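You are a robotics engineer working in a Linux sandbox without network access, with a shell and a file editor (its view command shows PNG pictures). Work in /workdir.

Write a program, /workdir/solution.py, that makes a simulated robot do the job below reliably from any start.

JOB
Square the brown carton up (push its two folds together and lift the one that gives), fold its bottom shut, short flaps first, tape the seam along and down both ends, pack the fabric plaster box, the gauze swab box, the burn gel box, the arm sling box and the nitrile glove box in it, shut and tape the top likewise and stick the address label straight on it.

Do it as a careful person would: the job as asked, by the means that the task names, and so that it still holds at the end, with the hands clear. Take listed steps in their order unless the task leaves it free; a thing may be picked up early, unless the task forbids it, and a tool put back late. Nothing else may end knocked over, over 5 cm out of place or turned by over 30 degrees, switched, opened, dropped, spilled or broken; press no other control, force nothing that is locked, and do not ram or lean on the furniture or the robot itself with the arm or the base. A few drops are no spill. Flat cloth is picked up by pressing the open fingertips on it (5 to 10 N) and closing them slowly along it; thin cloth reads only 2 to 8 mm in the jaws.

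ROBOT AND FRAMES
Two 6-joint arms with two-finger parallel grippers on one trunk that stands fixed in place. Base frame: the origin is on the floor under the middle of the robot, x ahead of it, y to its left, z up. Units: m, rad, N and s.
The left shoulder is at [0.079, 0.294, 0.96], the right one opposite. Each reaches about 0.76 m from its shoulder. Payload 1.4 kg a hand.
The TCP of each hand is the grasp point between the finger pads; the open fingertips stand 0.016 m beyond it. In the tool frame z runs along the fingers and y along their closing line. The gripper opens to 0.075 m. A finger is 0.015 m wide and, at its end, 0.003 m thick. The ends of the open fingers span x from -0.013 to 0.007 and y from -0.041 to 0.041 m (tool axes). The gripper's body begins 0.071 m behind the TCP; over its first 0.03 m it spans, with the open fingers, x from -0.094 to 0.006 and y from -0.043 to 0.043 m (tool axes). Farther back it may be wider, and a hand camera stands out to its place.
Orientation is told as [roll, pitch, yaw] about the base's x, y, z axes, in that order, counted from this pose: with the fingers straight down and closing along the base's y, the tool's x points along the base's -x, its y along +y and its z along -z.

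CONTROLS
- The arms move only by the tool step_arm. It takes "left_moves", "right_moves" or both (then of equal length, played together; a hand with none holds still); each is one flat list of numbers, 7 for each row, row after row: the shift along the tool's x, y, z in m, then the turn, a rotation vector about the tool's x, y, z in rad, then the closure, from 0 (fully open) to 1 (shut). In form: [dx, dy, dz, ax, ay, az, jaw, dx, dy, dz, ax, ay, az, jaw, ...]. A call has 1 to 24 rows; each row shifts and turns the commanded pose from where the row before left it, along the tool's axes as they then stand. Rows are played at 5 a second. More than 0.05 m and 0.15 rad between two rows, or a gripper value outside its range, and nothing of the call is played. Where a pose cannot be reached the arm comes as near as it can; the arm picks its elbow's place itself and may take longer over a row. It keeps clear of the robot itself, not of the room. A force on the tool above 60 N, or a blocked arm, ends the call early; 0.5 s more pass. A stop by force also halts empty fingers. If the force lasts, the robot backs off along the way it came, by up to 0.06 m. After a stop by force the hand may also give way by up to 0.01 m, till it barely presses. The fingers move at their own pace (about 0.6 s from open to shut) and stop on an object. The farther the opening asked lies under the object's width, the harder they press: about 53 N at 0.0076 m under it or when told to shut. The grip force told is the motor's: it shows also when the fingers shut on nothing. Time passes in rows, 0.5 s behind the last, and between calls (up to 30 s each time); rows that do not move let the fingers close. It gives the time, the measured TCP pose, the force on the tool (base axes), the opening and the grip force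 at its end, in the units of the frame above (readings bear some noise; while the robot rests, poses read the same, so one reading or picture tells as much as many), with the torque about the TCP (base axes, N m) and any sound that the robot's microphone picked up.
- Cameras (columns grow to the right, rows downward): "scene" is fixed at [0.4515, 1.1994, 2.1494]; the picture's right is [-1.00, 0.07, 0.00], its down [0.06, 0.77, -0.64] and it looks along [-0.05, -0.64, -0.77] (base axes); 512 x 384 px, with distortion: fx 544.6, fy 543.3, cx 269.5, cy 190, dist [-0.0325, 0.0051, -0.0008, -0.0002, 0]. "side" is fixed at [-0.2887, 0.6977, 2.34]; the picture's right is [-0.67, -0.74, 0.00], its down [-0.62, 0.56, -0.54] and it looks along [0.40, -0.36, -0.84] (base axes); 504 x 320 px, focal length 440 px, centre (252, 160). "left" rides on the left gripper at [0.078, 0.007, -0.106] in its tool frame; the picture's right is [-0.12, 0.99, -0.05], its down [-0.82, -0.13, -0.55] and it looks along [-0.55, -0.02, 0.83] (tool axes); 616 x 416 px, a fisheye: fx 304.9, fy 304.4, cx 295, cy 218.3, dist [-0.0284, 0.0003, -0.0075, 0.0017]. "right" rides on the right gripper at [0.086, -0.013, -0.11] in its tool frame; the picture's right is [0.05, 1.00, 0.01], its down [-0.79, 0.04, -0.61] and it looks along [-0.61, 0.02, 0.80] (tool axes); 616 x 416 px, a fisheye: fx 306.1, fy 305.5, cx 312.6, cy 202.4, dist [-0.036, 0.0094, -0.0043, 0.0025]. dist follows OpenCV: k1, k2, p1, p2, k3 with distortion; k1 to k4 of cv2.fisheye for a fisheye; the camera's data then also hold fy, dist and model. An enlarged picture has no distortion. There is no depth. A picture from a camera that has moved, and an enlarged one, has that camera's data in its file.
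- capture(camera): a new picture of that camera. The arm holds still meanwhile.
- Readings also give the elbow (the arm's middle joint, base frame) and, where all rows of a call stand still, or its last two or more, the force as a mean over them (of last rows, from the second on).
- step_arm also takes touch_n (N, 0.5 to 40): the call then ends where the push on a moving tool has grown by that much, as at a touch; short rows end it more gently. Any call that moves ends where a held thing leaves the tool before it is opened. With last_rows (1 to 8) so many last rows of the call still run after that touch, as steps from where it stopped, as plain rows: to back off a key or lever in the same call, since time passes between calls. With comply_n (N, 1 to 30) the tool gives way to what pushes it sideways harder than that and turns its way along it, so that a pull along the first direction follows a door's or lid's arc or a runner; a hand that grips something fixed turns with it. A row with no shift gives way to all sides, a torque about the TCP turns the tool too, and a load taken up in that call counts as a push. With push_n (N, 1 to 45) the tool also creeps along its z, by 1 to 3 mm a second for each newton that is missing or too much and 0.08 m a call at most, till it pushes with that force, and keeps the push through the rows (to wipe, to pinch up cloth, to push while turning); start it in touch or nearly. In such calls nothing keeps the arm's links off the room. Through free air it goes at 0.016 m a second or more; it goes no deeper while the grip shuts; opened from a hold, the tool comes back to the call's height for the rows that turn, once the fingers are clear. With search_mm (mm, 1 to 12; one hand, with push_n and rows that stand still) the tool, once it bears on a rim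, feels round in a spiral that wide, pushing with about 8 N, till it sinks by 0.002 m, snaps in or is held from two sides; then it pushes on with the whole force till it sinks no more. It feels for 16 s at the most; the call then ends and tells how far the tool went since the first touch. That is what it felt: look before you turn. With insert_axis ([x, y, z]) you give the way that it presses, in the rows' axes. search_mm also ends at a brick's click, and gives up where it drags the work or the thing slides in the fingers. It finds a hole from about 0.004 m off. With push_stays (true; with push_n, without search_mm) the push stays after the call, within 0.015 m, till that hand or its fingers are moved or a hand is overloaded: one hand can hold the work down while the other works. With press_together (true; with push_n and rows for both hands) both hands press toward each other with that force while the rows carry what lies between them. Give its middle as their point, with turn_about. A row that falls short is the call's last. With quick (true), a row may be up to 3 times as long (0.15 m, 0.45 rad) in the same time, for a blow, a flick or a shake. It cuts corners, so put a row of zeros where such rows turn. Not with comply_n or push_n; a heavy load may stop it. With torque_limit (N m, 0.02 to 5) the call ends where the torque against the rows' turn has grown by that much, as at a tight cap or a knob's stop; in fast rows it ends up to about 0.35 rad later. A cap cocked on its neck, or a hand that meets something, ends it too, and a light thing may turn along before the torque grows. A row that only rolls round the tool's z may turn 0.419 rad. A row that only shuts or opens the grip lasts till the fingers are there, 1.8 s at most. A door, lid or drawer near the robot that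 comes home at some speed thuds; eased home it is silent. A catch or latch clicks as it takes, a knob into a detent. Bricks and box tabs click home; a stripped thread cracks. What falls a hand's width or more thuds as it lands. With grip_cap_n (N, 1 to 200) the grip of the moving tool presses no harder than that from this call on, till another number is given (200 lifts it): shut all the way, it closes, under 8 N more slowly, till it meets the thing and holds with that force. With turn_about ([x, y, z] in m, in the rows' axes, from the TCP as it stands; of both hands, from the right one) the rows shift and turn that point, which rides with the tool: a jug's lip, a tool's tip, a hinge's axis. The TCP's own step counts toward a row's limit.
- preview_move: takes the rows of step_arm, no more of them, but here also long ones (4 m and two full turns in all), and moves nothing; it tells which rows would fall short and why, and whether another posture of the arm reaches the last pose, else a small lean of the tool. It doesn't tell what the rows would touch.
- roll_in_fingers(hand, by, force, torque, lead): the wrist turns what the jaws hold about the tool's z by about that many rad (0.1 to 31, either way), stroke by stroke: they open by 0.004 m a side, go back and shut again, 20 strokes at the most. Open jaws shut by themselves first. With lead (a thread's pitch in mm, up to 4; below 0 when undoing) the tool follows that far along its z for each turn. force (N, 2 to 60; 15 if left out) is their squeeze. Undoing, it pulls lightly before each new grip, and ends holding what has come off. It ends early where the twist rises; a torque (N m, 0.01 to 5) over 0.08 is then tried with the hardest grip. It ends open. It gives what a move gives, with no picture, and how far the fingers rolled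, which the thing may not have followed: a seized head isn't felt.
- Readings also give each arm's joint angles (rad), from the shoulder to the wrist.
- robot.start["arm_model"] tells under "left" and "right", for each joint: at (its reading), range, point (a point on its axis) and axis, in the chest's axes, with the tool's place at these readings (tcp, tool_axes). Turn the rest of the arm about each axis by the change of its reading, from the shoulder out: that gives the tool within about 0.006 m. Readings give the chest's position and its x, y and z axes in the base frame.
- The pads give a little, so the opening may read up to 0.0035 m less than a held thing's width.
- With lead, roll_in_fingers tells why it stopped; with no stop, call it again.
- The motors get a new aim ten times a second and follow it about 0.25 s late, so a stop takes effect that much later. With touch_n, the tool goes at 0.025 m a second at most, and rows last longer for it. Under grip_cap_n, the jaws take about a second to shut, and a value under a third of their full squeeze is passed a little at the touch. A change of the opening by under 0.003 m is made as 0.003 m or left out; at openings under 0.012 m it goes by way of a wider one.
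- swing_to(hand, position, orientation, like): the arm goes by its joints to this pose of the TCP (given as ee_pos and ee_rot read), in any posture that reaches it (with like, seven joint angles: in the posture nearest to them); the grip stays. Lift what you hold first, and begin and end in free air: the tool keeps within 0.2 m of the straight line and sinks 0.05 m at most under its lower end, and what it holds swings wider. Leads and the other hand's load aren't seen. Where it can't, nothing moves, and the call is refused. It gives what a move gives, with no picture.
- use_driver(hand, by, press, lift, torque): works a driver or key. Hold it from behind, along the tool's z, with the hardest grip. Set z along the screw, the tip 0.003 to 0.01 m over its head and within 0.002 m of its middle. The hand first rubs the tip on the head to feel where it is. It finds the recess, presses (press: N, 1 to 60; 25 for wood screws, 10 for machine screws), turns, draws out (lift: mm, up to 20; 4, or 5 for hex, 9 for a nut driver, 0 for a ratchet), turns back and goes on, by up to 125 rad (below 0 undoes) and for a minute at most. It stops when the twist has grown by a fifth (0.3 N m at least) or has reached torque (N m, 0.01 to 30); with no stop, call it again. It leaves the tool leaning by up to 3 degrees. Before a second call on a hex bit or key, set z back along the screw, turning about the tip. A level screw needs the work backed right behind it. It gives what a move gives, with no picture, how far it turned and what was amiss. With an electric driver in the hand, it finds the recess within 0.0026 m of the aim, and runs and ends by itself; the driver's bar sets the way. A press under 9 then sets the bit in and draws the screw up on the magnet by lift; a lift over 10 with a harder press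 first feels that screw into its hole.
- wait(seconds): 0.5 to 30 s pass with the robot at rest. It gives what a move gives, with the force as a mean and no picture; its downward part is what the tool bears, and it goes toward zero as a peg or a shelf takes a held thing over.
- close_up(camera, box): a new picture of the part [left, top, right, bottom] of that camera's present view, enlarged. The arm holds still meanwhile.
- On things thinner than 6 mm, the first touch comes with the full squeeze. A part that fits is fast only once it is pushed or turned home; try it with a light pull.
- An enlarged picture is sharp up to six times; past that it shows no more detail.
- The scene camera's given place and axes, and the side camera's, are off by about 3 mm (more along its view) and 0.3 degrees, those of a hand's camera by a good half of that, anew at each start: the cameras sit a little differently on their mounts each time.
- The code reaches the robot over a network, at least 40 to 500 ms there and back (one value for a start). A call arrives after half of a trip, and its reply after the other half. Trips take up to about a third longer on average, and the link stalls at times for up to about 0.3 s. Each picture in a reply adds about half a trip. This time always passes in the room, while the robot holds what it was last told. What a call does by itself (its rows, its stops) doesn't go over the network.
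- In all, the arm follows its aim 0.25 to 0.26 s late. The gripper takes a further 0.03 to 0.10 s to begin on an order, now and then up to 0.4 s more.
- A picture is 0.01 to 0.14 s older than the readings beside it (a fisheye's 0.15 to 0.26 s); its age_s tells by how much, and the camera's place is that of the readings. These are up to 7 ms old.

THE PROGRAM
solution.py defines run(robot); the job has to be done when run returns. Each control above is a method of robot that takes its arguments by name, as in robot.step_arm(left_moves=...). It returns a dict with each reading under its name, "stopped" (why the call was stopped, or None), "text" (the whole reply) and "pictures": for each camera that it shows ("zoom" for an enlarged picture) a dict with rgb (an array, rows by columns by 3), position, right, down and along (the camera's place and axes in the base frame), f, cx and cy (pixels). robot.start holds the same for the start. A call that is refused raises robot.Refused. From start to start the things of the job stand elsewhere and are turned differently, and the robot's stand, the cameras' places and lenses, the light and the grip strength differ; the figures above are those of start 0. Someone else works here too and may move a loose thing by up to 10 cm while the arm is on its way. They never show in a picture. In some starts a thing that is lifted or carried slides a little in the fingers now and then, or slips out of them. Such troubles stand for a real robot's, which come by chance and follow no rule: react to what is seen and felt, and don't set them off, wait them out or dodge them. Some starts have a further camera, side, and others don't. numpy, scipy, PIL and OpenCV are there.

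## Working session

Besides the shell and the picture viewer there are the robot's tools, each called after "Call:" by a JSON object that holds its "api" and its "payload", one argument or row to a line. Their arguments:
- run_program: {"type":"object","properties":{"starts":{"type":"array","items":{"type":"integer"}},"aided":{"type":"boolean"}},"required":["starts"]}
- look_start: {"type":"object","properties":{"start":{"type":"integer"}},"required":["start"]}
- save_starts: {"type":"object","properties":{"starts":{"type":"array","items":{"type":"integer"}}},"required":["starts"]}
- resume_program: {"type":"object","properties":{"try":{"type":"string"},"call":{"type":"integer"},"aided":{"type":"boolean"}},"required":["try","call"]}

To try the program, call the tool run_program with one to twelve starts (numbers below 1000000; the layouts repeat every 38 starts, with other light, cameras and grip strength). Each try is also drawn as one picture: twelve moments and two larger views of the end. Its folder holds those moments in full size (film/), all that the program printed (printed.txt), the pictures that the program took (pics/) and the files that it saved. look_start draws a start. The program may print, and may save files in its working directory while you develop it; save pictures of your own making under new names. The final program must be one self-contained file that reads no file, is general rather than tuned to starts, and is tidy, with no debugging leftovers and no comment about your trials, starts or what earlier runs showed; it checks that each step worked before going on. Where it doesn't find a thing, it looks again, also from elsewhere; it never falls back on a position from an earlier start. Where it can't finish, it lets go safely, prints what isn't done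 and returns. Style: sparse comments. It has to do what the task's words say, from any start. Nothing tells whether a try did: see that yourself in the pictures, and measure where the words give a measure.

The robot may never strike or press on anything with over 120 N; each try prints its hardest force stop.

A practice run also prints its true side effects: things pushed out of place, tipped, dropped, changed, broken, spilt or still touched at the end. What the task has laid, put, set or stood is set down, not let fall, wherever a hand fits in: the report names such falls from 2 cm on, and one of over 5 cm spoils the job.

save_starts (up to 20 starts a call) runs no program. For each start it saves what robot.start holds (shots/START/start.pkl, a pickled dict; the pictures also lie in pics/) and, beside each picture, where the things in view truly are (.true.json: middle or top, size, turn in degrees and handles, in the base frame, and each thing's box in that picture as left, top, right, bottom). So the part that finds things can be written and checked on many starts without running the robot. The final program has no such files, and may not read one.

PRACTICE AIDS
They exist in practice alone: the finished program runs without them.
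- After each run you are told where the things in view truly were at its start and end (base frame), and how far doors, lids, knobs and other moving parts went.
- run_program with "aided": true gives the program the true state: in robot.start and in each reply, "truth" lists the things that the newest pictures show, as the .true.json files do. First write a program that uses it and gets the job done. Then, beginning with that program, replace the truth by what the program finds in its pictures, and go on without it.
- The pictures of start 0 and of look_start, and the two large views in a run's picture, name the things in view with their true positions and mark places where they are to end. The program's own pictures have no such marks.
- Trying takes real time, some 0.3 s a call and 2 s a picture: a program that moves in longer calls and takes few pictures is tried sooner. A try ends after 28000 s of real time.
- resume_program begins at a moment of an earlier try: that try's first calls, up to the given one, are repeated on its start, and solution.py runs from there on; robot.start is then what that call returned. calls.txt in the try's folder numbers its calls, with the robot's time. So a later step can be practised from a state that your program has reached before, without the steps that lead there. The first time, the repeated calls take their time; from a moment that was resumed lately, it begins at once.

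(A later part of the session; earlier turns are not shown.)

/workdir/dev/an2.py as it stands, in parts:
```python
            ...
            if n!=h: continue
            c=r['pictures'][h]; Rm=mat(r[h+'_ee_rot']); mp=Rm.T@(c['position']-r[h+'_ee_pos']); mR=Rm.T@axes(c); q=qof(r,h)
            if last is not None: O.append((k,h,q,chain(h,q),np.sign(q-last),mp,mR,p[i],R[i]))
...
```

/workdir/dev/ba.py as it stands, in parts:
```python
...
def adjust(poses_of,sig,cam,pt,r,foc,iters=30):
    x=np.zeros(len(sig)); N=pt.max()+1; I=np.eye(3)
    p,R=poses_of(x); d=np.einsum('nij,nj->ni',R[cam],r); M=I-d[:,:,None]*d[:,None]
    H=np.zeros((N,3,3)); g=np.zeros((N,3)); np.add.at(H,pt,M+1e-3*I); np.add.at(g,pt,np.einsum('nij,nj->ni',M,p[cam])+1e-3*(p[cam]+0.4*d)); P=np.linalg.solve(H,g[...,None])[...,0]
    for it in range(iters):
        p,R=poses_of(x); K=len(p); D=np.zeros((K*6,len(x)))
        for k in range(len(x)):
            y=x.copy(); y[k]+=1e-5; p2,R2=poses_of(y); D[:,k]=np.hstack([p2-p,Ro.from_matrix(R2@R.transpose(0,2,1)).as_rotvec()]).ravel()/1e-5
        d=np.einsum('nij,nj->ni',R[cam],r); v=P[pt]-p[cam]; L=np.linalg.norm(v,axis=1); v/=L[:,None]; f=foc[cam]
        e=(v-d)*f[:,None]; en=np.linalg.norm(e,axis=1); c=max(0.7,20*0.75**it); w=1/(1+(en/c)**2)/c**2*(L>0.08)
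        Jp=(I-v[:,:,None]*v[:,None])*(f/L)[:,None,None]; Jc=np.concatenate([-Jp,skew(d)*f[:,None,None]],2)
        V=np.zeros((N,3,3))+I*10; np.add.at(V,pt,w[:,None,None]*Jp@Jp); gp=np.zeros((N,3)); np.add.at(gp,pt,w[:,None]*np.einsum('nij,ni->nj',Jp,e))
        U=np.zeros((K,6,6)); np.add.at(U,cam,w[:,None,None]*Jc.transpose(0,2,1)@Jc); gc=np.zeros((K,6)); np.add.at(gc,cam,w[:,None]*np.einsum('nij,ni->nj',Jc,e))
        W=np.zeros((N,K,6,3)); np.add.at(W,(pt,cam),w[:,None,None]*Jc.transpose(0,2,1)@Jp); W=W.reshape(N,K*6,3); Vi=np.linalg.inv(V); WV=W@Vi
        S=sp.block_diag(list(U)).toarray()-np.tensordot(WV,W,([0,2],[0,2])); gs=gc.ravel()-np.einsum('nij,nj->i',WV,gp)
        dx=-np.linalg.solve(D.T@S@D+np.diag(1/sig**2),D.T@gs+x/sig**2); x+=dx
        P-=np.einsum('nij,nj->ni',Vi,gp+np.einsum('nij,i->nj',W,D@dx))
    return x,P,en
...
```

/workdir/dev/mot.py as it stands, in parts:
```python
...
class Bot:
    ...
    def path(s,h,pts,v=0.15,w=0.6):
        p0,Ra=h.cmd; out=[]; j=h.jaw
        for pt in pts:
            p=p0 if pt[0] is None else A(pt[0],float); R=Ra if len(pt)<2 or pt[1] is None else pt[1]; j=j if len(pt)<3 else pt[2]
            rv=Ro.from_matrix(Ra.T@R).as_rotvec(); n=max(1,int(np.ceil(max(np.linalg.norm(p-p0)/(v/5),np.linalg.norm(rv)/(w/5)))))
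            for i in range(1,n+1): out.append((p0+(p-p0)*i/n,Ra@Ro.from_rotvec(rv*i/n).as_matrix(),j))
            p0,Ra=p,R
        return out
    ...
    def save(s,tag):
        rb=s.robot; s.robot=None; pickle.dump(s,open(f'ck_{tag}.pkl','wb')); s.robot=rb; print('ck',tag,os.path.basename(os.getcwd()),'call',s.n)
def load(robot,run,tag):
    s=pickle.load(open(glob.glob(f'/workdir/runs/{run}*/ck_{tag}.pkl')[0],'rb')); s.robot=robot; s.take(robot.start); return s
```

Call:
{"api": "run_program", "payload": {
  "starts": [6]
}}

```text
start 6: the program ran to its end; ended at 57 s after 29 calls; force stops 0; side effects: none; picture: runs/009_start6/film.png
truly, at the start (base frame, m): brown carton middle [0.426, 0.04, 0.748], turned -86.0 degrees; fabric plaster box middle [0.422, 0.256, 0.758], turned -172.0 degrees; brown carton inside top [0.381, 0.037, 0.824], turned -86.0 degrees; gauze swab box middle [0.345, -0.452, 0.763], turned 34.0 degrees; burn gel box middle [0.402, 0.38, 0.76], turned 1.0 degrees; arm sling box middle [0.315, 0.28, 0.76], turned 151.0 degrees; nitrile glove box middle [0.589, -0.439, 0.761], turned 120.0 degrees; address label middle [0.537, 0.292, 0.821], turned -86.0 degrees; brown carton left bottom flap middle [0.339, 0.07, 0.754], turned to 0.0 degrees (shut 90.0, open 0.0); brown carton front bottom flap middle [0.337, 0.034, 0.748], turned to 0.0 degrees (shut 90.0, open 0.0); brown carton left wall middle [0.424, 0.075, 0.754], turned to 2.0 degrees (shut 90.0, open 0.0); brown carton left top flap middle [0.509, 0.08, 0.754], turned to 0.0 degrees (shut 90.0, open 0.0); brown carton front top flap middle [0.515, 0.045, 0.748], turned to 0.0 degrees (shut 90.0, open 0.0); red tape gun middle [0.476, -0.301,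 0.775], turned 8.0 degrees; brown carton back bottom flap middle [0.346, -0.115, 0.757], turned to 0.0 degrees (shut 90.0, open 0.0); brown carton back wall middle [0.435, -0.11, 0.757], turned to 178.0 degrees (shut 90.0, open 0.0)
truly, at the end (base frame, m): brown carton middle [0.45, 0.054, 0.748], turned -89.0 degrees; fabric plaster box middle [0.422, 0.256, 0.758], turned -172.0 degrees; brown carton inside top [0.405, 0.053, 0.824], turned -89.0 degrees; gauze swab box middle [0.345, -0.452, 0.763], turned 34.0 degrees; burn gel box middle [0.402, 0.38, 0.76], turned 1.0 degrees; arm sling box middle [0.315, 0.28, 0.76], turned 151.0 degrees; nitrile glove box middle [0.589, -0.439, 0.761], turned 120.0 degrees; address label middle [0.537, 0.292, 0.821], turned -86.0 degrees; brown carton back bottom flap middle [0.364, -0.098, 0.756], turned to 0.4 degrees (shut 90.0, open 0.0); brown carton back wall middle [0.453, -0.096, 0.757], turned to 178.0 degrees (shut 90.0, open 0.0); brown carton front bottom flap middle [0.361, 0.052, 0.748], turned to 0.0 degrees (shut 90.0, open 0.0); brown carton back top flap middle [0.542, -0.094, 0.757], turned to 0.0 degrees (shut 90.0, open 0.0); brown carton left bottom flap middle [0.364, 0.087, 0.754], turned to 0.0 degrees (shut 90.0, open 0.0); brown carton left wall middle [0.449, 0.089, 0.754], turned to 2.0 degrees (shut 90.0, open 0.0); brown carton front top flap middle [0.539, 0.056, 0.748], turned to -0.0 degrees (shut 90.0, open 0.0); brown carton left top flap middle [0.534, 0.091, 0.754], turned to 0.0 degrees (shut 90.0, open 0.0)
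truly, parts that move: brown carton left bottom flap turns from 90 (shut) to 0 (open) degrees: 0 at the start, 0 to 0 on the way, 0 at the end; brown carton front bottom flap turns from 90 (shut) to 0 (open) degrees: 0 at the start, 0 to 0 on the way, 0 at the end; brown carton left wall turns from 90 (shut) to 0 (open) degrees: 2 at the start, 2 to 2 on the way, 2 at the end; brown carton left top flap turns from 90 (shut) to 0 (open) degrees: 0 at the start, 0 to 0 on the way, 0 at the end; brown carton front top flap turns from 90 (shut) to 0 (open) degrees: 0 at the start, 0 to 0 on the way, -0 at the end; brown carton back bottom flap turns from 90 (shut) to 0 (open) degrees: 0 at the start, 0 to 0.5 on the way, 0.4 at the end; brown carton back wall turns from 90 (shut) to 0 (open) degrees: 178 at the start, 178 to 178 on the way, 178 at the end; brown carton right wall turns from 90 (shut) to 0 (open) degrees: 2 at the start, 2 to 2 on the way, 2 at the end
8 1 [ -3.9  19.9 -14.2  11.   -8.7  -7.1] [ 0.2 -0.8  1.6  1.3 -0.2  0.3] [ 1.8 -0.1  0.1] [-0.3 -0.1  0.4]
8 -1 [  3.6 -16.3  16.5 -16.5   5.7  10.3] [ 0.6  2.1 -2.8  2.8  1.1  0.6] [-0.5 -0.8  0.4] [ 0.  -0.4  0. ]
2 -1 [  2.3 -14.1   7.5  -6.5   6.7   6.9] [ 0.6  1.9 -2.1  2.1  0.3  0.6] [-0.2  0.4  0.4] [-0.2 -0.2 -0.4]
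2 1 [ -4.8  14.1 -10.4  10.9  -7.2  -9.6] [-0.2 -0.2 -0.1  0.3 -2.5 -2.2] [ 0.7  0.8 -0.6] [0.2 0.  0.2]
20 0.3 [ -6.6  22.8 -15.4  10.4  -6.5  -7. ] [-0.  -0.1  0.1 -0.1 -0.5 -1.9] [1.8 0.9 0.5] [0.  0.3 0.4]
20 -0.3 [  3.7 -15.4  14.6  -9.6   6.2   8.4] [ 0.4  0.1  0.3 -0.4  1.1  0.4] [-1.  -0.2  0.2] [ 0.  -0.1 -0.3]
1 -0.03 [  4.7 -13.8  15.1  -7.2   7.    6.6] [ 0.7  0.3 -0.9  0.6  2.2  0.7] [-2.   0.2 -1.4] [-0.1  0.1 -0.2]
1 -0.03 [  8.7 -15.9  17.5 -10.   13.4  10.6] [ 0.1 -0.4  0.6 -0.2  0.   0.1] [-2.  -0.4  0.1] [ 0.1 -0.4 -0.2]
1 -0.03 [  5.4 -14.1  14.2  -8.    8.7  14.4] [ 0.1  0.9 -1.3  0.5 -0.7 -2.8] [-1.2 -0.7 -0.2] [ 0.  -0.1 -0.1]
[-1.  -1.3 -0.4  0.1  0.7 -0.1]
0.02 [ -2.9  -9.3 -15.1  19.9  -5.5  -6. ] [ 0.2 -0.1  0.6] k [ 7.7 20.2 10.4 -1.5  3.6  4.1]
-0.01 [ -3.  -47.7 -19.  -17.2  -4.6  -6.8] [-1.9 -1.4  8.1] k [-3.4 56.6 60.3 24.1  1.8  0. ]
-0.03 [ -3.1 -71.  -25.8 -79.9  -4.7  -6.3] [-4.2 -3.  14.7] k [ 13.6  71.6  75.2  11.9 -12.   -5.3]
0.02 [  4.6 -19.2   6.4  -4.7  11.   12.7] [-0.2  0.1  0.6] k [ 26.5   6.9   2.5 -25.1  -8.9   0.8]
-0.01 [ -0.3 -34.7  -4.6  27.9 -17.5  11.3] [-1.1 -1.6  5.4] k [1021.7   46.8   51.4   23.5   15.9   11.9]
-0.03 [ -6.9 -64.8  -9.7  73.3 -54.7  12.9] [-0.6 -3.1 11.1] k [121.5  56.8 107.   14.   12.6  15.6]
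```

```bash
cd /workdir
mkdir -p src && cat > src/00_base.py <<'E'
"""Erect a carton, tape its bottom, pack five boxes, tape its top and label it."""
from dataclasses import dataclass, field, replace
from itertools import product

import cv2
import numpy as np
from scipy import sparse
from scipy.ndimage import map_coordinates
from scipy.optimize import least_squares
from scipy.sparse.csgraph import connected_components
from scipy.spatial.transform import Rotation

X, Y, Z = np.eye(3)
DOWN = np.diag([-1.0, 1.0, -1.0])
rad = np.radians


class Failed(Exception):
    """A step could not be done."""


# ---------------------------------------------------------------- geometry

def vec(*values):
    return np.array(values, float)


def norm(v):
    return np.linalg.norm(v, axis=-1)


def unit(v):
    return np.asarray(v, float) / np.maximum(norm(v), 1e-12)[..., None]


def wrap(angle, period=2 * np.pi):
    return (angle + period / 2) % period - period / 2


def skew(v):
    return np.cross(np.eye(3), np.asarray(v, float)[..., None, :])


def turn(axis, angle):
    k = skew(axis)
    angle = np.asarray(angle, float)[..., None, None]
    return np.eye(3) + np.sin(angle) * k + (1 - np.cos(angle)) * (k @ k)


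def exp(rotvec):
    return Rotation.from_rotvec(rotvec).as_matrix()


def log(matrix):
    return Rotation.from_matrix(matrix).as_rotvec()


def aim(z, x):
    """Axes with the given z, and x as near the given one as can be."""
    z = unit(z)
    x = unit(x - z * np.dot(x, z))
    return np.column_stack([x, np.cross(z, x), z])


def pose(position=(0, 0, 0), axes=np.eye(3)):
    position, axes = np.asarray(position, float), np.asarray(axes)
    T = np.zeros(np.broadcast_shapes(position.shape[:-1], axes.shape[:-2]) + (4, 4))
    T[..., :3, :3], T[..., :3, 3], T[..., 3, 3] = axes, position, 1
    return T


def inv(T):
    return np.linalg.inv(T)


def at(T, points):
    return np.asarray(points, float) @ T[:3, :3].T + T[:3, 3]


def shifted(T, by):
    return pose(by) @ T


def turned(T, point, axis, angle):
    return pose(point, turn(axis, angle)) @ pose(-point) @ T


def yaw_of(v):
    return np.arctan2(v[1], v[0])


def apart(A, B):
    return norm(B[:3, 3] - A[:3, 3]), norm(log(A[:3, :3].T @ B[:3, :3]))


def between(A, B, share):
    share = np.asarray(share, float)[..., None]
    return pose(A[:3, 3] + share * (B[:3, 3] - A[:3, 3]), A[:3, :3] @ exp(share * log(A[:3, :3].T @ B[:3, :3])))


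# ---------------------------------------------------------------- cameras

class View:
    """A picture with its lens and its camera's pose."""

    def __init__(self, name, data):
        self.name, self.rgb = name, np.asarray(data["rgb"], np.uint8)
        self.f = vec(data["f"], data.get("fy", data["f"]))
        self.c = vec(data["cx"], data["cy"])
        self.model, self.dist = data.get("model"), data.get("dist")
        self.size = vec(*self.rgb.shape[1::-1])
        u, _, v = np.linalg.svd(np.column_stack([data["right"], data["down"], data["along"]]))
        self.told = self.T = pose(data["position"], u @ v)

    def _stretch(self, angle):
        return np.polyval(np.r_[self.dist[3::-1], 1], angle * angle)

    def pixels(self, points):
        v = (np.asarray(points, float) - self.T[:3, 3]) @ self.T[:3, :3]
        if self.model == "fisheye":
            angle = np.minimum(np.arctan2(norm(v[..., :2]), v[..., 2]), 1.5)
            xy = unit(v[..., :2]) * (angle * self._stretch(angle))[..., None]
        else:
            xy = v[..., :2] / np.maximum(v[..., 2:], 1e-3)
            if self.model:
                k1, k2, p1, p2, k3 = self.dist
                r2 = np.minimum(norm(xy) ** 2, 2)[..., None]
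                xy = xy * (1 + r2 * (k1 + r2 * (k2 + r2 * k3)) + 2 * xy @ vec(p2, p1)[:, None]) + r2 * vec(p2, p1)
        return xy * self.f + self.c

    def own_rays(self, pixels):
        xy = (np.asarray(pixels, float).reshape(-1, 2) - self.c) / self.f
        if self.model == "fisheye":
            angle = norm(xy)
            for _ in range(8):
                angle = norm(xy) / self._stretch(np.minimum(angle, 1.5))
            return np.column_stack([unit(xy) * np.sin(angle)[:, None], np.cos(angle)])
        if self.model:
            xy = cv2.undistortPoints(xy[:, None], np.eye(3), np.asarray(self.dist, float))[:, 0]
        return unit(np.column_stack([xy, np.ones(len(xy))]))

    def on_plane(self, pixels, point, normal=Z):
        rays = self.own_rays(pixels) @ self.T[:3, :3].T
        return self.T[:3, 3] + rays * ((point - self.T[:3, 3]) @ normal / (rays @ normal))[:, None]

    def shows(self, pixels, border=2):
        inside = np.all((pixels >= border) & (pixels <= self.size - 1 - border), axis=-1)
        if self.model == "fisheye":
            inside &= norm((pixels - self.c) / self.f) < 0.98
        return inside


# ---------------------------------------------------------------- arm model

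UPPER, FORE, FORE_BEND, WRIST = 0.264, 0.25224, 0.24017, 0.074
WRIST_TO_TCP = vec(0.044, 0, 0.1663)
LOW = vec(-2.58, -1.535, 0.035, -1.535, -1.535, -2.059)
HIGH = vec(2.58, 2.059, 3.054, 1.535, 1.535, 2.059)
STIFFNESS = vec(80, 80, 80, 10, 10, 10)
STICTION = vec(0.005, 0.016, 0.014, 0.010, 0.0075, 0.009)
FLEX = vec(0.001, 0.001, 0.001, 0.011, 0.015, 0.015)


class Arm:
    """Kinematics of one arm; all methods take stacks of poses or joint angles."""

    def __init__(self, base):
        self.base = base

    def links(self, q):
        """Frames at shoulder, elbow, first and second wrist joint, the roll joint and the TCP."""
        q = np.moveaxis(np.asarray(q, float), -1, 0)
        shoulder = pose(self.base, turn(Z, q[0])) @ pose((0.02, 0, 0), turn(Y, q[1]))
        elbow = shoulder @ pose((0, 0, UPPER), turn(Y, q[2]))
        pitch = elbow @ pose((-0.06, 0, 0.245), turn(Y, q[3]))
        swing = pitch @ pose((0, 0, WRIST), turn(X, q[4]))
        roll = swing @ pose(axes=turn(Z, q[5]))
        return shoulder, elbow, pitch, swing, roll, roll @ pose(WRIST_TO_TCP)

    def tool(self, q):
        return self.links(q)[-1]

    def joints(self, T):
        """Joint angles for tool poses, and their least distance from a limit."""
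        w = T[..., :3, 3] - T[..., :3, :3] @ WRIST_TO_TCP - self.base
        q1 = np.arctan2(w[..., 1], w[..., 0])
        M = turn(Z, -q1) @ T[..., :3, :3]
        pitch = wrap(np.arctan2(M[..., 0, 2], M[..., 2, 2]) - 2.4) + 2.4
        x = norm(w[..., :2]) - 0.02 - WRIST * np.sin(pitch)
        z = w[..., 2] - WRIST * np.cos(pitch)
        reach = np.hypot(x, z)
        bend = np.arccos(np.clip((reach ** 2 - UPPER ** 2 - FORE ** 2) / (2 * UPPER * FORE), -1, 1))
        q2 = np.arctan2(x, z) - np.arctan2(FORE * np.sin(bend), UPPER + FORE * np.cos(bend))
        q3 = bend + FORE_BEND
        q = np.stack([q1, q2, q3, pitch - q2 - q3, np.arcsin(np.clip(-M[..., 1, 2], -1, 1)),
                      np.arctan2(M[..., 1, 0], M[..., 1, 1])], axis=-1)
        return q, np.minimum(np.minimum(q - LOW, HIGH - q).min(axis=-1), (UPPER + FORE - reach) * 10)

    def torques(self, q, point, force):
        """Joint torques of a force at a point given in tool axes."""
        *frames, tcp = self.links(q)
        axes = [Z] + [F[:3, k] for F, k in zip(frames, (1, 1, 1, 0, 2))]
        places = [self.base] + [F[:3, 3] for F in frames]
        return np.sum(np.cross(at(tcp, point) - places, force) * axes, axis=1)

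    def own_weight(self, q):
        """Rough joint torques of the arm's own weight."""
        _, elbow, pitch, _, _, tcp = self.links(q)
        masses = ((1.2, elbow[:3, 3], 2), (1.37, pitch[:3, 3], 3), (0.5, at(pitch, (-0.05, 0, 0.11)), 4),
                  (0.55, at(tcp, (-0.044, 0, -0.09)), 6))
        return sum(self.torques(q, at(inv(tcp), place), -9.81 * mass * Z) * (np.arange(6) < joints)
                   for mass, place, joints in masses)
E
cat > src/20_rig.py <<'E'


# ---------------------------------------------------------------- moving

OPEN_WIDTH = 0.075
TIP = vec(0, 0, 0.013)


@dataclass
class Aim:
    """A true tool pose, the opening, and the force that a point of the tool is to exert there."""
    T: np.ndarray
    gap: float = None
    push: np.ndarray = field(default_factory=lambda: np.zeros(3))
    point: np.ndarray = field(default_factory=lambda: TIP)


class Hand(Arm):
    """An arm with its calibration, its last order and its last readings."""

    def __init__(self, name, start):
        model = start["arm_model"][name]
        super().__init__(vec(*model["point"][0][:2], model["point"][1][2]) + start["chest position"])
        self.name, self.side = name, 1 if name == "left" else -1
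        self.offset, self.flex, self.stiction = np.zeros(6), FLEX, STICTION
        self.heading, self.trim = np.zeros(6), np.zeros(6)
        self.load = (0.0, np.zeros(3))
        self.read(start)
        self.order = self.told
        self.goal = Aim(self.T, OPEN_WIDTH)
        self.lens = View(name, start["pictures"][name])
        self.mount = inv(self.told) @ self.lens.told

    def read(self, reply):
        angles = Rotation.from_euler("xyz", reply[self.name + "_ee_rot"])
        self.told = pose(reply[self.name + "_ee_pos"], angles.as_matrix() @ DOWN)
        self.q = self.joints(self.told)[0]
        self.gap = reply[self.name + "_gripper_width"]

    @property
    def strain(self):
        """Joint torques from outside, as the joints' lag behind their order shows them."""
        return (self.q - self.joints(self.order)[0] + self.heading * self.stiction) * STIFFNESS

    @property
    def true_q(self):
        return self.q + self.offset + self.flex * (self.own_weight(self.q) + self.strain)

    @property
    def T(self):
        return self.tool(self.true_q)

    def weight(self, q):
        return self.torques(q, self.load[1], -9.81 * self.load[0] * Z)

    def felt(self, point=TIP):
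        """The force on a point of the tool, without the load's weight."""
        levers = np.column_stack([self.torques(self.q, point, axis) for axis in (X, Y, Z)])
        trust = 1 / (STICTION * STIFFNESS)
        return np.linalg.lstsq(levers * trust[:, None], (self.strain - self.weight(self.q)) * trust, rcond=None)[0]

    def orders(self, aims):
        """Poses to command so that the soft, sticky joints reach the aims."""
        out, last = [], self.joints(self.goal.T)[0]
        for goal in aims:
            q = self.joints(goal.T)[0]
            self.heading = np.clip(self.heading + (q - last) / 0.003, -1, 1)
            outside = self.weight(q) - self.torques(q, goal.point, goal.push)
            motor = q - self.offset - self.flex * (self.own_weight(q) + outside)
            motor += self.heading * self.stiction + self.trim - outside / STIFFNESS
            out.append(self.tool(np.clip(motor, LOW + 0.004, HIGH - 0.004)))
            last = q
        return out

    def row(self, order, gap):
        step = inv(self.order) @ order
        self.order = order
        return [*step[:3, 3], *log(step[:3, :3]), np.clip(1 - gap / OPEN_WIDTH, 0, 1)]


def rows_of(start, aims, counts):
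    """Aims for single rows: so many for each leg of the way."""
    out = []
    for goal, count in zip(aims, counts):
        goal = replace(goal, gap=start.gap if goal.gap is None else goal.gap)
        for share in np.arange(1, count + 1) / count:
            out.append(replace(goal, T=between(start.T, goal.T, share),
                               push=start.push + share * (goal.push - start.push)))
        start = goal
    return out


class Rig:
    """The robot, moved in true coordinates."""

    def __init__(self, robot):
        self.robot = robot
        self.left, self.right = self.hands = [Hand(name, robot.start) for name in ("left", "right")]
        self.fixed = {name: View(name, data) for name, data in robot.start["pictures"].items()
                      if name in ("scene", "side")}

    def other(self, hand):
        return self.right if hand is self.left else self.left

    def call(self, name, **arguments):
        reply = getattr(self.robot, name)(**arguments)
        for hand in self.hands:
            if hand.name + "_ee_pos" in reply:
                hand.read(reply)
        return reply

    def move(self, ways, speed=0.15, spin=0.55, rest=0):
        """Move hands along their lists of aims, leg by leg together. Returns why it stopped, or None."""
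        ways = {hand: [a if isinstance(a, Aim) else Aim(a) for a in way] for hand, way in ways.items()}
        legs = max(map(len, ways.values()))
        counts = np.ones(legs + rest, int)
        for hand, way in ways.items():
            way += way[-1:] * (len(counts) - len(way))
            for k, (a, b) in enumerate(zip([hand.goal] + way, way)):
                far, angle = apart(a.T, b.T)
                counts[k] = max(counts[k], np.ceil(5 * max(far / speed, angle / spin, norm(b.push - a.push) / 8) - 1e-6))
        rows = {hand: rows_of(hand.goal, way, counts) for hand, way in ways.items()}
        orders = {hand: hand.orders(rows[hand]) for hand in ways}
        steps = []
        for k in range(counts.sum()):
            spans = {hand: (orders[hand][k - 1] if k else hand.order, orders[hand][k]) for hand in ways}
            parts = int(max(np.max(vec(*apart(*span)) / (0.049, 0.148)) for span in spans.values())) + 1
            steps += [{hand: (between(*spans[hand], (i + 1) / parts), rows[hand][k]) for hand in ways}
                      for i in range(parts)]
        for first in range(0, len(steps), 24):
            batch = steps[first:first + 24]
            before = {hand: (hand.order, hand.goal) for hand in ways}
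            moves = {hand.name + "_moves": [float(x) for step in batch
                                            for x in hand.row(step[hand][0], step[hand][1].gap)] for hand in ways}
            stopped = self.call("step_arm", **moves)["stopped"]
            for hand in ways:
                hand.goal = batch[-1][hand][1]
            if stopped:
                self._stopped_in([before] + batch)
                return stopped
        return None

    def _stopped_in(self, steps):
        step = min(steps, key=lambda s: sum(np.dot(apart(hand.told, s[hand][0]), (1, 0.1)) for hand in s))
        for hand in step:
            hand.order, hand.heading = hand.told, np.zeros(6)
            hand.goal = Aim(hand.T, step[hand][1].gap)

    def go(self, hand, *aims, **how):
        return self.move({hand: aims}, **how)

    def grip(self, hand, gap):
        self.go(hand, replace(hand.goal, gap=gap), rest=3)
        return hand.gap

    def settle(self, hand, within=0.0015, point=TIP):
        """Take out what is left of the error, in free air."""
        for _ in range(3):
            if norm(at(hand.T, point) - at(hand.goal.T, point)) < within:
                break
            miss = hand.joints(hand.goal.T)[0] - hand.true_q
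            large = np.abs(miss) > 0.002
            hand.trim += np.clip(miss, -0.05, 0.05) * large
            hand.heading = np.where(large, np.sign(miss), hand.heading)
            self.go(hand, hand.goal, rest=1)

    def swing(self, hand, T):
        """Go by the joints; this also makes the commanded pose known again."""
        hand.trim = np.zeros(6)
        goal = Aim(T, hand.goal.gap)
        order = hand.orders([goal])[0]
        angles = Rotation.from_matrix(order[:3, :3] @ DOWN).as_euler("xyz")
        try:
            reply = self.call("swing_to", hand=hand.name, position=order[:3, 3].tolist(), orientation=angles.tolist())
        except self.robot.Refused:
            return False
        if reply["stopped"]:
            self._stopped_in([{hand: (order, goal)}])
            return False
        hand.order, hand.goal = order, goal
        return True

    def camera(self, name):
        """The named camera's lens at its present, true pose."""
        if name in self.fixed:
            return self.fixed[name]
        hand = getattr(self, name)
        hand.lens.T = hand.T @ hand.mount
        return hand.lens

    def look(self, name, points=None):
        """A whole picture, or an enlarged one of the part that holds the points (None if out of view)."""
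        camera = self.camera(name)
        if points is None:
            view = View(name, self.call("capture", camera=name)["pictures"][name])
        else:
            pixels = camera.pixels(points)
            low, high = np.maximum(pixels.min(axis=0) - 3, 0), np.minimum(pixels.max(axis=0) + 3, camera.size)
            if np.any(high - low < 12):
                return None
            try:
                reply = self.call("close_up", camera=name, box=[int(x) for x in (*low, *high)])
            except self.robot.Refused:
                return None
            view = View(name, reply["pictures"]["zoom"])
        view.T = camera.T @ pose(axes=self._told_axes(name).T @ view.told[:3, :3])
        return view

    def _told_axes(self, name):
        if name in self.fixed:
            return self.fixed[name].told[:3, :3]
        hand = getattr(self, name)
        return (hand.told @ hand.told_mount)[:3, :3]
E
python3 - <<'E'
s=open('/workdir/src/20_rig.py').read()
i=s.index("        view.T = camera.T @ pose(axes=")
s=s[:i]+"        view.T = camera.T\n        return view\n"
open('/workdir/src/20_rig.py','w').write(s)
E
cat > src/30_calib.py <<'E'


# ---------------------------------------------------------------- calibration

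def features(view):
    sift = cv2.SIFT_create(1500, contrastThreshold=0.02, enable_precise_upscale=True)
    keys, looks = sift.detectAndCompute(cv2.cvtColor(view.rgb, cv2.COLOR_RGB2GRAY), None)
    if len(keys) < 2:
        return np.tile(Z, (2, 1)), np.zeros((2, 128), np.float32)
    return view.own_rays([key.pt for key in keys]), np.sqrt(looks / looks.sum(axis=1, keepdims=True))


def matches(one, two, A, B):
    """Indices of the features that two pictures share, taken from poses A and B."""
    likeness = one[1] @ two[1].T
    a, b = np.arange(len(likeness)), likeness.argmax(axis=1)
    best, mutual = likeness[a, b], likeness.argmax(axis=0)[b] == a
    likeness[a, b] = 0
    good = mutual & (1 - best < 0.6 * (1 - likeness.max(axis=1)))
    ra, rb = one[0][a], two[0][b]
    baseline = B[:3, 3] - A[:3, 3]
    if norm(baseline) < 1e-4:
        good &= norm(ra - rb) < 0.002
        return a[good], b[good]
    good &= np.abs(np.cross(ra @ A[:3, :3].T, rb @ B[:3, :3].T) @ unit(baseline)) < 0.2
    good &= (ra[:, 2] > 0.3) & (rb[:, 2] > 0.3) & (norm(ra - rb) > 0.01)
    a, b, ra, rb = a[good], b[good], ra[good], rb[good]
    if len(a) >= 12:
        _, fits = cv2.findEssentialMat(ra[:, :2] / ra[:, 2:], rb[:, :2] / rb[:, 2:], np.eye(3), cv2.RANSAC, 0.99, 0.003)
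        if fits is not None and fits.sum() >= 10:
            return a[fits.ravel() > 0], b[fits.ravel() > 0]
    return a[:0], b[:0]


def tracks(views):
    """Sightings of points seen thrice or more: the view's number, the point's number and the ray."""
    found = [features(view) for view in views]
    first = np.cumsum([0] + [len(rays) for rays, _ in found])
    links = np.hstack([np.array(matches(found[i], found[j], views[i].T, views[j].T)) + first[[i, j], None]
                       for i in range(len(views)) for j in range(i)])
    graph = sparse.coo_matrix((np.ones(links.shape[1]), links), (first[-1],) * 2)
    label = connected_components(graph, directed=False)[1]
    keep = np.bincount(label)[label] >= 3
    if keep.sum() < 200:
        raise Failed("the cameras show too little to calibrate the arms")
    seen_in = np.repeat(np.arange(len(views)), np.diff(first))
    return seen_in[keep], np.unique(label[keep], return_inverse=True)[1], np.vstack([f[0] for f in found])[keep]


def summed(index, values, shape):
    total = np.zeros(shape + values.shape[1:])
    np.add.at(total, index, values)
    return total


def adjust(views, poses_of, spread):
    """Bundle adjustment of the parameters behind the views' poses. Returns them and the well seen points."""
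    view, point, rays = tracks(views)
    focal = vec(*[v.f[0] for v in views])[view]
    x, N, K, eye = np.zeros(len(spread)), point.max() + 1, len(views), np.eye(3)
    T = poses_of(x)[view]
    d = np.einsum("nij,nj->ni", T[:, :3, :3], rays)
    across = eye - d[:, :, None] * d[:, None]
    P = np.linalg.solve(summed(point, across + 1e-3 * eye, (N,)),
                        summed(point, across @ T[:, :3, 3:] + 1e-3 * (T[:, :3, 3:] + 0.4 * d[..., None]), (N,)))[..., 0]
    for step in range(24):
        T = poses_of(x)
        if step % 8 == 0:
            moved = np.array([poses_of(x + nudge) for nudge in 1e-5 * np.eye(len(x))])
            turns = log((moved[..., :3, :3] @ T[:, :3, :3].mT).reshape(-1, 3, 3)).reshape(len(x), K, 3)
            D = np.concatenate([moved[..., :3, 3] - T[:, :3, 3], turns], axis=2).reshape(len(x), -1).T / 1e-5
        d = np.einsum("nij,nj->ni", T[view, :3, :3], rays)
        far, v = norm(P[point] - T[view, :3, 3]), unit(P[point] - T[view, :3, 3])
        miss = (v - d) * focal[:, None]
        scale = max(0.7, 20 * 0.75 ** step)
        w = ((far > 0.08) / (scale ** 2 + norm(miss) ** 2))[:, None, None]
        by_point = (eye - v[:, :, None] * v[:, None]) * (focal / far)[:, None, None]
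        by_view = np.concatenate([-by_point, skew(d) * focal[:, None, None]], axis=2)
        V = inv(summed(point, w * by_point @ by_point, (N,)) + 10 * eye)
        W = summed((point, view), w * by_view.mT @ by_point, (N, K)).reshape(N, K * 6, 3)
        U = sparse.block_diag(list(summed(view, w * by_view.mT @ by_view, (K,)))).toarray()
        point_slope = summed(point, w * by_point @ miss[..., None], (N,))
        slope = summed(view, w * by_view.mT @ miss[..., None], (K,)).ravel() - (W @ V @ point_slope).sum(axis=0)[:, 0]
        curve = U - np.tensordot(W @ V, W, ([0, 2], [0, 2]))
        dx = -np.linalg.solve(D.T @ curve @ D + np.diag(spread ** -2), D.T @ slope + x / spread ** 2)
        x += dx
        P -= (V @ (point_slope + W.mT @ (D @ dx)[:, None]))[..., 0]
    return x, P[np.bincount(point, norm(miss) < 1.2) >= 4]


def calibrate(rig, views):
    """Find the joints' offsets and flex and the cameras' true places from pictures of the room."""
    fixed = list(rig.fixed)
    per_hand = np.r_[0.015, 0.015, 0.015, 0.05, 0.05, 0.05, FLEX * 0.6, [0.002] * 3, [0.003] * 3]
    per_view = vec(0.001, 0.001, 0.001, 0.002, 0.003, 0.004)
    spread = np.r_[per_hand, per_hand, np.tile([0.004] * 3 + [0.005] * 3, len(fixed)), np.tile(per_view, len(views))]
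    on_hand = [[k for k, view in enumerate(views) if view.name == hand.name] for hand in rig.hands]
    angles = [np.array([views[k].q for k in own]) for own in on_hand]
    weights = [np.array([hand.own_weight(q) for q in own]) for hand, own in zip(rig.hands, angles)]

    def nudged(T, by):
        return T @ pose(by[:3], exp(by[3:]))

    def poses_of(x):
        x = x.reshape(-1, 6)
        places = {name: nudged(rig.fixed[name].told, x[6 + k]) for k, name in enumerate(fixed)}
        T = np.array([places.get(view.name, np.eye(4)) for view in views])
        for k, hand in enumerate(rig.hands):
            q = angles[k] + x[3 * k] + (FLEX + x[3 * k + 1]) * weights[k] + x[6 + len(fixed):][on_hand[k]]
            T[on_hand[k]] = hand.tool(q) @ nudged(hand.mount, x[3 * k + 2])
        return T

    best, points = adjust(views, poses_of, spread)
    for view, T in zip(views, poses_of(best)):
        view.T = T
    best = best.reshape(-1, 6)
    for k, name in enumerate(fixed):
        rig.fixed[name].T = nudged(rig.fixed[name].told, best[6 + k])
    for k, hand in enumerate(rig.hands):
        hand.offset, hand.flex = best[3 * k], FLEX + best[3 * k + 1]
        hand.mount = nudged(hand.mount, best[3 * k + 2])
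        hand.goal = Aim(hand.T, hand.goal.gap)
    return points


# x, y (towards the hand's own side), z, roll, pitch, yaw of the left hand; the right one mirrors them
OUTLOOKS = ((0.33, 0.45, 0.97, 0.0, -0.15, 0.3), (0.40, 0.33, 0.94, -0.3, -0.5, -1.3),
            (0.30, 0.22, 1.00, -0.5, -0.3, 0.2), (0.42, 0.20, 0.97, 0.2, -0.9, -0.7),
            (0.42, 0.08, 0.94, -0.5, -0.3, 0.8), (0.40, 0.02, 1.00, -0.2, -0.35, -0.1),
            (0.36, -0.12, 0.96, -0.6, -0.6, 0.2), (0.33, 0.05, 0.93, 0.4, -0.4, -1.5),
            (0.30, 0.15, 0.93, 0.1, -0.3, -0.3))


def parked(hand):
    return pose((0.20, 0.52 * hand.side, 1.0), turn(Z, 0.9 * hand.side) @ turn(Y, -0.25) @ DOWN)


def survey(rig):
    """Look at the bench from many sides and calibrate. Returns the views and the points found in them."""
    for hand in rig.hands:
        rig.swing(hand, parked(hand))
    views = []
    for name in rig.fixed:
        views.append(rig.look(name))
        for y in (-0.3, 0, 0.3):
            views.append(rig.look(name, vec(0.52, y, 0.8) + np.array(list(product((-0.25, 0.25), (-0.2, 0.2), (0,))))))
    for hand in rig.hands:
        lags = []
        for x, y, z, roll, pitch, yaw in OUTLOOKS:
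            axes = Rotation.from_euler("xyz", (roll * hand.side, pitch, yaw * hand.side)).as_matrix() @ DOWN
            if rig.swing(hand, pose((x, y * hand.side, z), axes)):
                rig.call("wait", seconds=0.5)
                views.append(rig.look(hand.name))
                views[-1].q = hand.q
                lags.append((hand.joints(hand.order)[0] - hand.q) * hand.heading)
        if len(lags) < 4:
            raise Failed("the %s arm cannot look around" % hand.name)
        print(hand.name, len(lags), np.mean(lags, axis=0) * 1000, np.std(lags, axis=0) * 1000)
        rig.swing(hand, parked(hand))
    views = [view for view in views if view]
    return views, calibrate(rig, views)
E
cat > dev/lib.py <<'E'
import glob, os, pickle, time, sys, json
for _f in sorted(glob.glob('/workdir/src/[0-9]*.py')): exec(compile(open(_f).read(),_f,'exec'))
np.set_printoptions(precision=3,suppress=True,linewidth=200)
A=np.array
_Rig=Rig
class Rig(_Rig):
    def __init__(s,robot):
        s.n=0; s.T={}; s.fresh=[]; s.t=0; s.take(robot.start); super().__init__(robot)
    def take(s,r):
        s.t=r.get('t',s.t)
        if r.get('truth'):
            s.fresh=[t['name'] for t in r['truth']]
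            s.T.update({t['name'].replace('brown carton ',''):t for t in r['truth']})
        for k in r:
            if 'sound' in k or 'heard' in k: print('  SOUND',s.n,k,r[k])
    def call(s,name,**k):
        try: r=super().call(name,**k)
        except s.robot.Refused as e: print('  refused',name,e); raise
        s.n+=1; s.take(r)
        if 't' in r: s.last={a:b for a,b in r.items() if a not in('pictures','truth')}
        if r['stopped']: print('  stopped',s.n,r['stopped'])
        return r
    def move(s,ways,**k):
        for h,w in ways.items():
            q,m=h.joints(A([a.T if isinstance(a,Aim) else a for a in w]))
            if m.min()<0: print('  ! limit',h.name,m.argmin(),len(m),q[m.argmin()].round(2),m.min().round(2))
        return super().move(ways,**k)
    def snap(s,p,r=0.2,cam='scene',tag=None):
        c=s.camera(cam); v=s.look(cam,A(p)+r*A([[1,.7,0],[-1,-.7,0],[1,-.7,0],[-1,.7,0]])@c.T[:3,:3].T)
        if v: cv2.imwrite(f's_{s.n:03d}_{tag or cam}.png',v.rgb[...,::-1])
        return v
    def ang(s):
        return ' '.join(''.join(w[0] for w in n.split()[:2])+'=%d'%t['now'] for n,t in sorted(s.T.items()) if 'now' in t and t['name'] in s.fresh)
    def save(s,tag,*more):
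        rb=s.robot; s.robot=None; pickle.dump((s,*more),open(f'ck_{tag}.pkl','wb')); s.robot=rb; print('CK',tag,os.path.basename(os.getcwd()),'call',s.n)
def load(robot,run,tag):
    o=pickle.load(open(glob.glob(f'/workdir/runs/{run}*/ck_{tag}.pkl')[0],'rb')); o[0].robot=robot
    if robot: o[0].take(robot.start)
    return o if len(o)>1 else o[0]
def tpose(t): return pose(t['centre'],turn(Z,rad(t['yaw'])))
E
cat > solution.py <<'E'
import sys; sys.path.insert(0,'/workdir/dev')
from lib import *
def run(robot):
    rig=Rig(robot); t=time.time()
    views,P=survey(rig); print(time.time()-t,len(P))
    for h in rig.hands: print(np.degrees(h.offset),h.flex)
    pickle.dump((views,P,rig.T),open('views.pkl','wb'))
    h=rig.right
    for p,o in(((0.35,-0.2,0.95),(0,-.3,0)),((0.4,-0.1,0.85),(0.3,-.6,0.5)),((0.38,-0.1,0.85),(0.3,-.6,0.5)),((0.38,-0.1,0.87),(0.3,-.6,0.5))):
        rig.go(h,pose(p,Rotation.from_euler('xyz',o).as_matrix()@DOWN)); a=(h.T-h.goal.T)[:3,3]*1000; n=rig.n; rig.settle(h); print(a,(h.T-h.goal.T)[:3,3]*1000,rig.n-n,h.felt())
    rig.save('cal')
E
```

```text
(no output)
```

Call:
{"api": "run_program", "payload": {
  "starts": [8],
  "aided": true
}}

```text
start 8: the program ran to its end; ended at 95 s after 79 calls; force stops 0; side effects: none; picture: runs/010_start8/film.png
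truly, at the start (base frame, m): brown carton middle [0.467, 0.027, 0.748], turned -87.0 degrees; fabric plaster box middle [0.605, -0.509, 0.759], turned 144.0 degrees; brown carton inside top [0.423, 0.025, 0.825], turned -87.0 degrees; gauze swab box middle [0.694, -0.484, 0.765], turned -92.0 degrees; burn gel box middle [0.388, 0.255, 0.761], turned 44.0 degrees; arm sling box middle [0.472, 0.371, 0.761], turned 14.0 degrees; nitrile glove box middle [0.511, 0.288, 0.762], turned -165.0 degrees; address label middle [0.616, 0.325, 0.822], turned -79.0 degrees; brown carton right bottom flap middle [0.391, -0.162, 0.751], turned to -0.0 degrees (shut 90.0, open 0.0); brown carton back bottom flap middle [0.385, -0.127, 0.758], turned to 0.0 degrees (shut 90.0, open 0.0); red tape gun middle [0.604, -0.306, 0.776], turned 36.0 degrees; brown carton back wall middle [0.474, -0.123, 0.758], turned to 178.0 degrees (shut 90.0, open 0.0)
truly, at the end (base frame, m): brown carton middle [0.467, 0.027, 0.748], turned -87.0 degrees; fabric plaster box middle [0.605, -0.509, 0.759], turned 144.0 degrees; brown carton inside top [0.423, 0.025, 0.825], turned -87.0 degrees; gauze swab box middle [0.694, -0.484, 0.765], turned -92.0 degrees; burn gel box middle [0.388, 0.255, 0.761], turned 44.0 degrees; arm sling box middle [0.472, 0.371, 0.761], turned 14.0 degrees; nitrile glove box middle [0.511, 0.288, 0.762], turned -165.0 degrees; address label middle [0.616, 0.325, 0.822], turned -79.0 degrees; brown carton back bottom flap middle [0.385, -0.127, 0.758], turned to 0.0 degrees (shut 90.0, open 0.0); brown carton back wall middle [0.474, -0.123, 0.758], turned to 178.0 degrees (shut 90.0, open 0.0); brown carton front bottom flap middle [0.378, 0.023, 0.748], turned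 to 0.0 degrees (shut 90.0, open 0.0); brown carton left bottom flap middle [0.381, 0.058, 0.755], turned to 0.0 degrees (shut 90.0, open 0.0); brown carton left wall middle [0.465, 0.062, 0.755], turned to 2.0 degrees (shut 90.0, open 0.0); brown carton back top flap middle [0.563, -0.118, 0.758], turned to 0.0 degrees (shut 90.0, open 0.0); brown carton front top flap middle [0.556, 0.031, 0.748], turned to 0.0 degrees (shut 90.0, open 0.0); brown carton left top flap middle [0.55, 0.066, 0.755], turned to 0.0 degrees (shut 90.0, open 0.0)
truly, parts that move: brown carton right bottom flap turns from 90 (shut) to 0 (open) degrees: -0 at the start, -0 to -0 on the way, -0 at the end; brown carton back bottom flap turns from 90 (shut) to 0 (open) degrees: 0 at the start, 0 to 0 on the way, 0 at the end; brown carton back wall turns from 90 (shut) to 0 (open) degrees: 178 at the start, 178 to 178 on the way, 178 at the end; brown carton left wall turns from 90 (shut) to 0 (open) degrees: 2 at the start, 2 to 2 on the way, 2 at the end; brown carton left bottom flap turns from 90 (shut) to 0 (open) degrees: 0 at the start, 0 to 0 on the way, 0 at the end; brown carton left top flap turns from 90 (shut) to 0 (open) degrees: 0 at the start, 0 to 0 on the way, 0 at the end; brown carton front bottom flap turns from 90 (shut) to 0 (open) degrees: 0 at the start, 0 to 0 on the way, 0 at the end; brown carton front top flap turns from 90 (shut) to 0 (open) degrees: 0 at the start, 0 to 0 on the way, 0 at the end
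left 9 [ 4.626 11.765 10.99   5.176  7.576  5.728] [2.352 3.629 2.864 4.882 6.624 3.389]
right 9 [ 1.73  11.713 10.432  8.848  5.628  8.133] [1.555 2.396 2.846 4.29  2.538 2.602]
61.925681829452515 451
[-2.415 -0.449 -0.025 -5.569  1.091 -0.41 ] [0.001 0.001 0.001 0.009 0.024 0.015]
[-3.272  0.818 -0.508  1.906 -0.784 -2.376] [0.001 0.    0.001 0.012 0.019 0.015]
[ 1.058  0.618 -0.035] [ 1.058  0.618 -0.035] 0 [ 0.267  0.078 -0.256]
[-3.043 -0.574 -3.14 ] [4.491 0.283 3.528] 3 [-0.66  -0.803  1.223]
[ 3.343 -0.301  3.853] [-0.616  1.765 -0.557] 3 [ 0.503  1.08  -1.511]
[0.507 1.457 2.232] [5.489 1.88  6.911] 3 [-0.289 -0.628  1.203]
CK cal 010_start8 call 79
```

```bash
cd /workdir && cat >> dev/lib.py <<'E'
def wire(im,v,T,size,col=(0,255,255),sc=1):
    c=A(list(product((-.5,.5),repeat=3)))
    for i in range(8):
        for j in range(i):
            if np.abs(c[i]-c[j]).sum()==1:
                uv=v.pixels(at(T,np.linspace(c[i],c[j],6)*size)); cv2.polylines(im,[(((uv+.5)*sc-.5)*8).astype(np.int32)],False,col,1,cv2.LINE_AA,3)
def grid(ims,cols,out='/workdir/view/a.png',sc=1):
    h=max(i.shape[0] for i in ims); w=max(i.shape[1] for i in ims); M=np.zeros((-(-len(ims)//cols)*h,cols*w,3),np.uint8)
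    for k,i in enumerate(ims): M[(k//cols)*h:(k//cols)*h+i.shape[0],(k%cols)*w:(k%cols)*w+i.shape[1]]=i
    cv2.imwrite(out,M if sc==1 else cv2.resize(M,None,fx=sc,fy=sc,interpolation=cv2.INTER_AREA))
E
python3 - <<'E'
import sys; sys.path.insert(0,'dev')
from lib import *
views,P,T=pickle.load(open('runs/010_start8/views.pkl','rb'))
ims=[]
t=time.time(); vi,pt,r=tracks(views); print(np.bincount(vi),time.time()-t)
for v in views[0],views[4]: print((inv(v.told)@v.T)[:3,3], np.degrees(log((inv(v.told)@v.T)[:3,:3])))
for k in (3,9,13,20):
    v=views[k]; im=v.rgb[...,::-1].copy()
    for n,t in T.items():
        if 'size' in t and 'centre' in t: wire(im,v,tpose(t),t['size'])
    ims.append(im)
grid(ims,2)
E
```

```text
[ 62  47  78  42 111  46 122 154 212 140 269 289 347 255 192 220 187 159 100 228 294 243 272 222 305 195] 5.328496932983398
[-0.008 -0.009  0.006] [0.043 0.379 1.354]
[0.009 0.003 0.   ] [-0.747  0.856  2.545]
```

View /workdir/view/a.png

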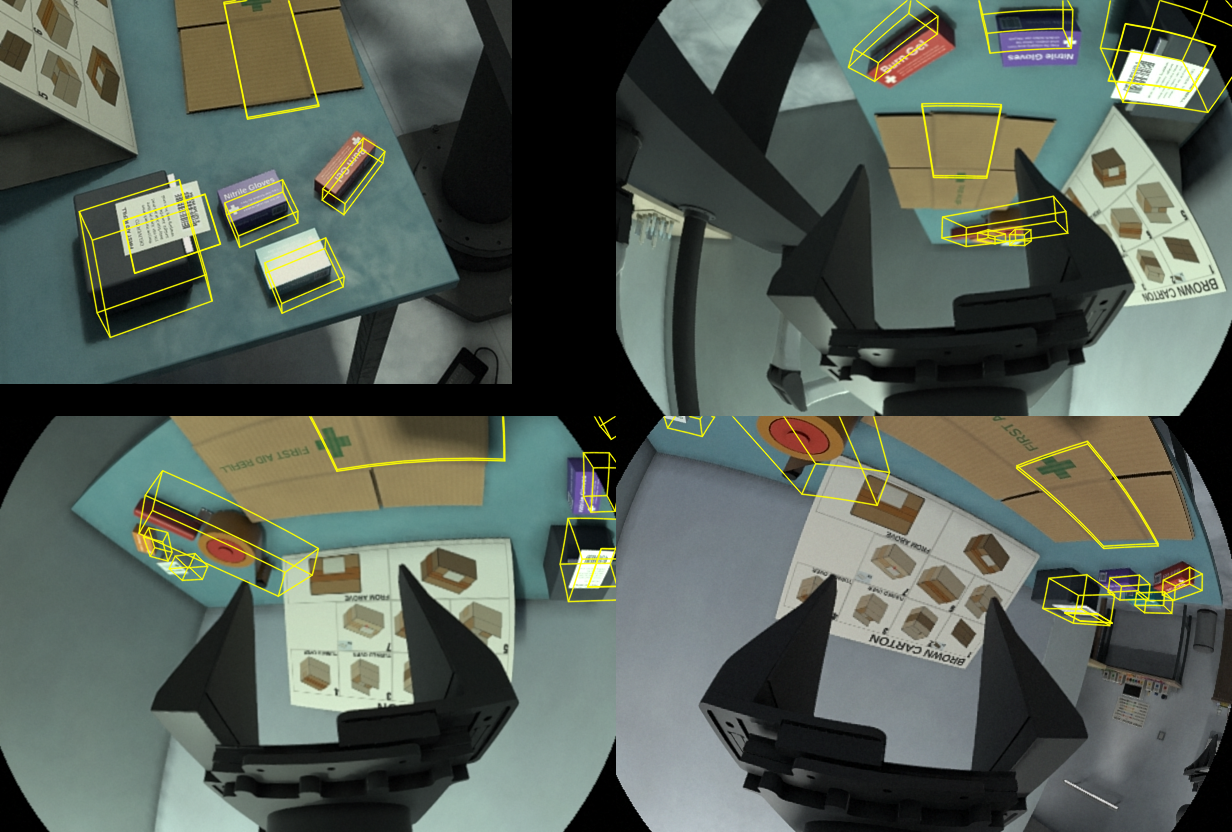

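```bash
cd /workdir && python3 - <<'E'
s=open('src/30_calib.py').read()
s=s.replace('''        if step % 8 == 0:
            moved = np.array([poses_of(x + nudge) for nudge in 1e-5 * np.eye(len(x))])
            turns = log((moved[..., :3, :3] @ T[:, :3, :3].mT).reshape(-1, 3, 3)).reshape(len(x), K, 3)
            D = np.concatenate([moved[..., :3, 3] - T[:, :3, 3], turns], axis=2).reshape(len(x), -1).T / 1e-5
''','''        moved = (poses_of(x + 1e-6 * np.eye(len(x))) - T) / 1e-6
        turns = (moved[..., :3, :3] @ T[:, :3, :3].mT)[..., [2, 0, 1], [1, 2, 0]]
        D = np.concatenate([moved[..., :3, 3], turns], axis=2).reshape(len(x), -1).T
''')
s=s.replace("skew(d) * focal","skew(v) * focal")
s=s.replace('''        return T @ pose(by[:3], exp(by[3:]))
''','''        return T @ pose(by[..., :3], turn(unit(by[..., 3:]), norm(by[..., 3:])))
''')
i=s.index("    def poses_of(x):"); j=s.index("    best, points = adjust")
s=s[:i]+'''    def poses_of(x):
        T = np.zeros(x.shape[:-1] + (len(views), 4, 4))
        x = x.reshape(x.shape[:-1] + (-1, 6))
        for k, name in enumerate(fixed):
            T[..., [view.name == name for view in views], :, :] = nudged(rig.fixed[name].told, x[..., [6 + k], :])
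        for k, hand in enumerate(rig.hands):
            offset, flex, mount = (x[..., [3 * k + i], :] for i in range(3))
            q = angles[k] + offset + (FLEX + flex) * weights[k] + x[..., 6 + len(fixed):, :][..., on_hand[k], :]
            T[..., on_hand[k], :, :] = hand.tool(q) @ nudged(hand.mount, mount)
        return T

'''+s[j:]
open('src/30_calib.py','w').write(s)
E
cat > dev/t_cal.py <<'E'
from lib import *
run=sys.argv[1]; n=run.split('start')[1]
views,P,T=pickle.load(open(run+'/views.pkl','rb'))
class R: start=pickle.load(open(f'/workdir/shots/{n}/start.pkl','rb'))
rig=Rig(R)
for v in views: v.T=v.told
t=time.time(); P=calibrate(rig,views); print(time.time()-t,len(P))
for h in rig.hands: print(np.degrees(h.offset),h.flex)
for v in rig.fixed.values(): print((inv(v.told)@v.T)[:3,3], np.degrees(log((inv(v.told)@v.T)[:3,:3])))
ims=[]
for k in (3,9):
    v=views[k]; im=v.rgb[...,::-1].copy()
    for n,t in T.items():
        if 'size' in t and 'centre' in t: wire(im,v,tpose(t),t['size'])
    ims.append(im)
grid(ims,2)
E
python3 dev/t_cal.py runs/010_start8
```

```text
5.24971866607666 458
[-2.426 -0.45  -0.029 -5.567  1.087 -0.415] [0.001 0.001 0.001 0.009 0.024 0.015]
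[-3.271  0.809 -0.519  1.921 -0.777 -2.368] [0.001 0.    0.001 0.012 0.019 0.015]
[-0.009 -0.01   0.006] [0.041 0.394 1.372]
[ 0.009  0.003 -0.   ] [-0.761  0.869  2.562]
```

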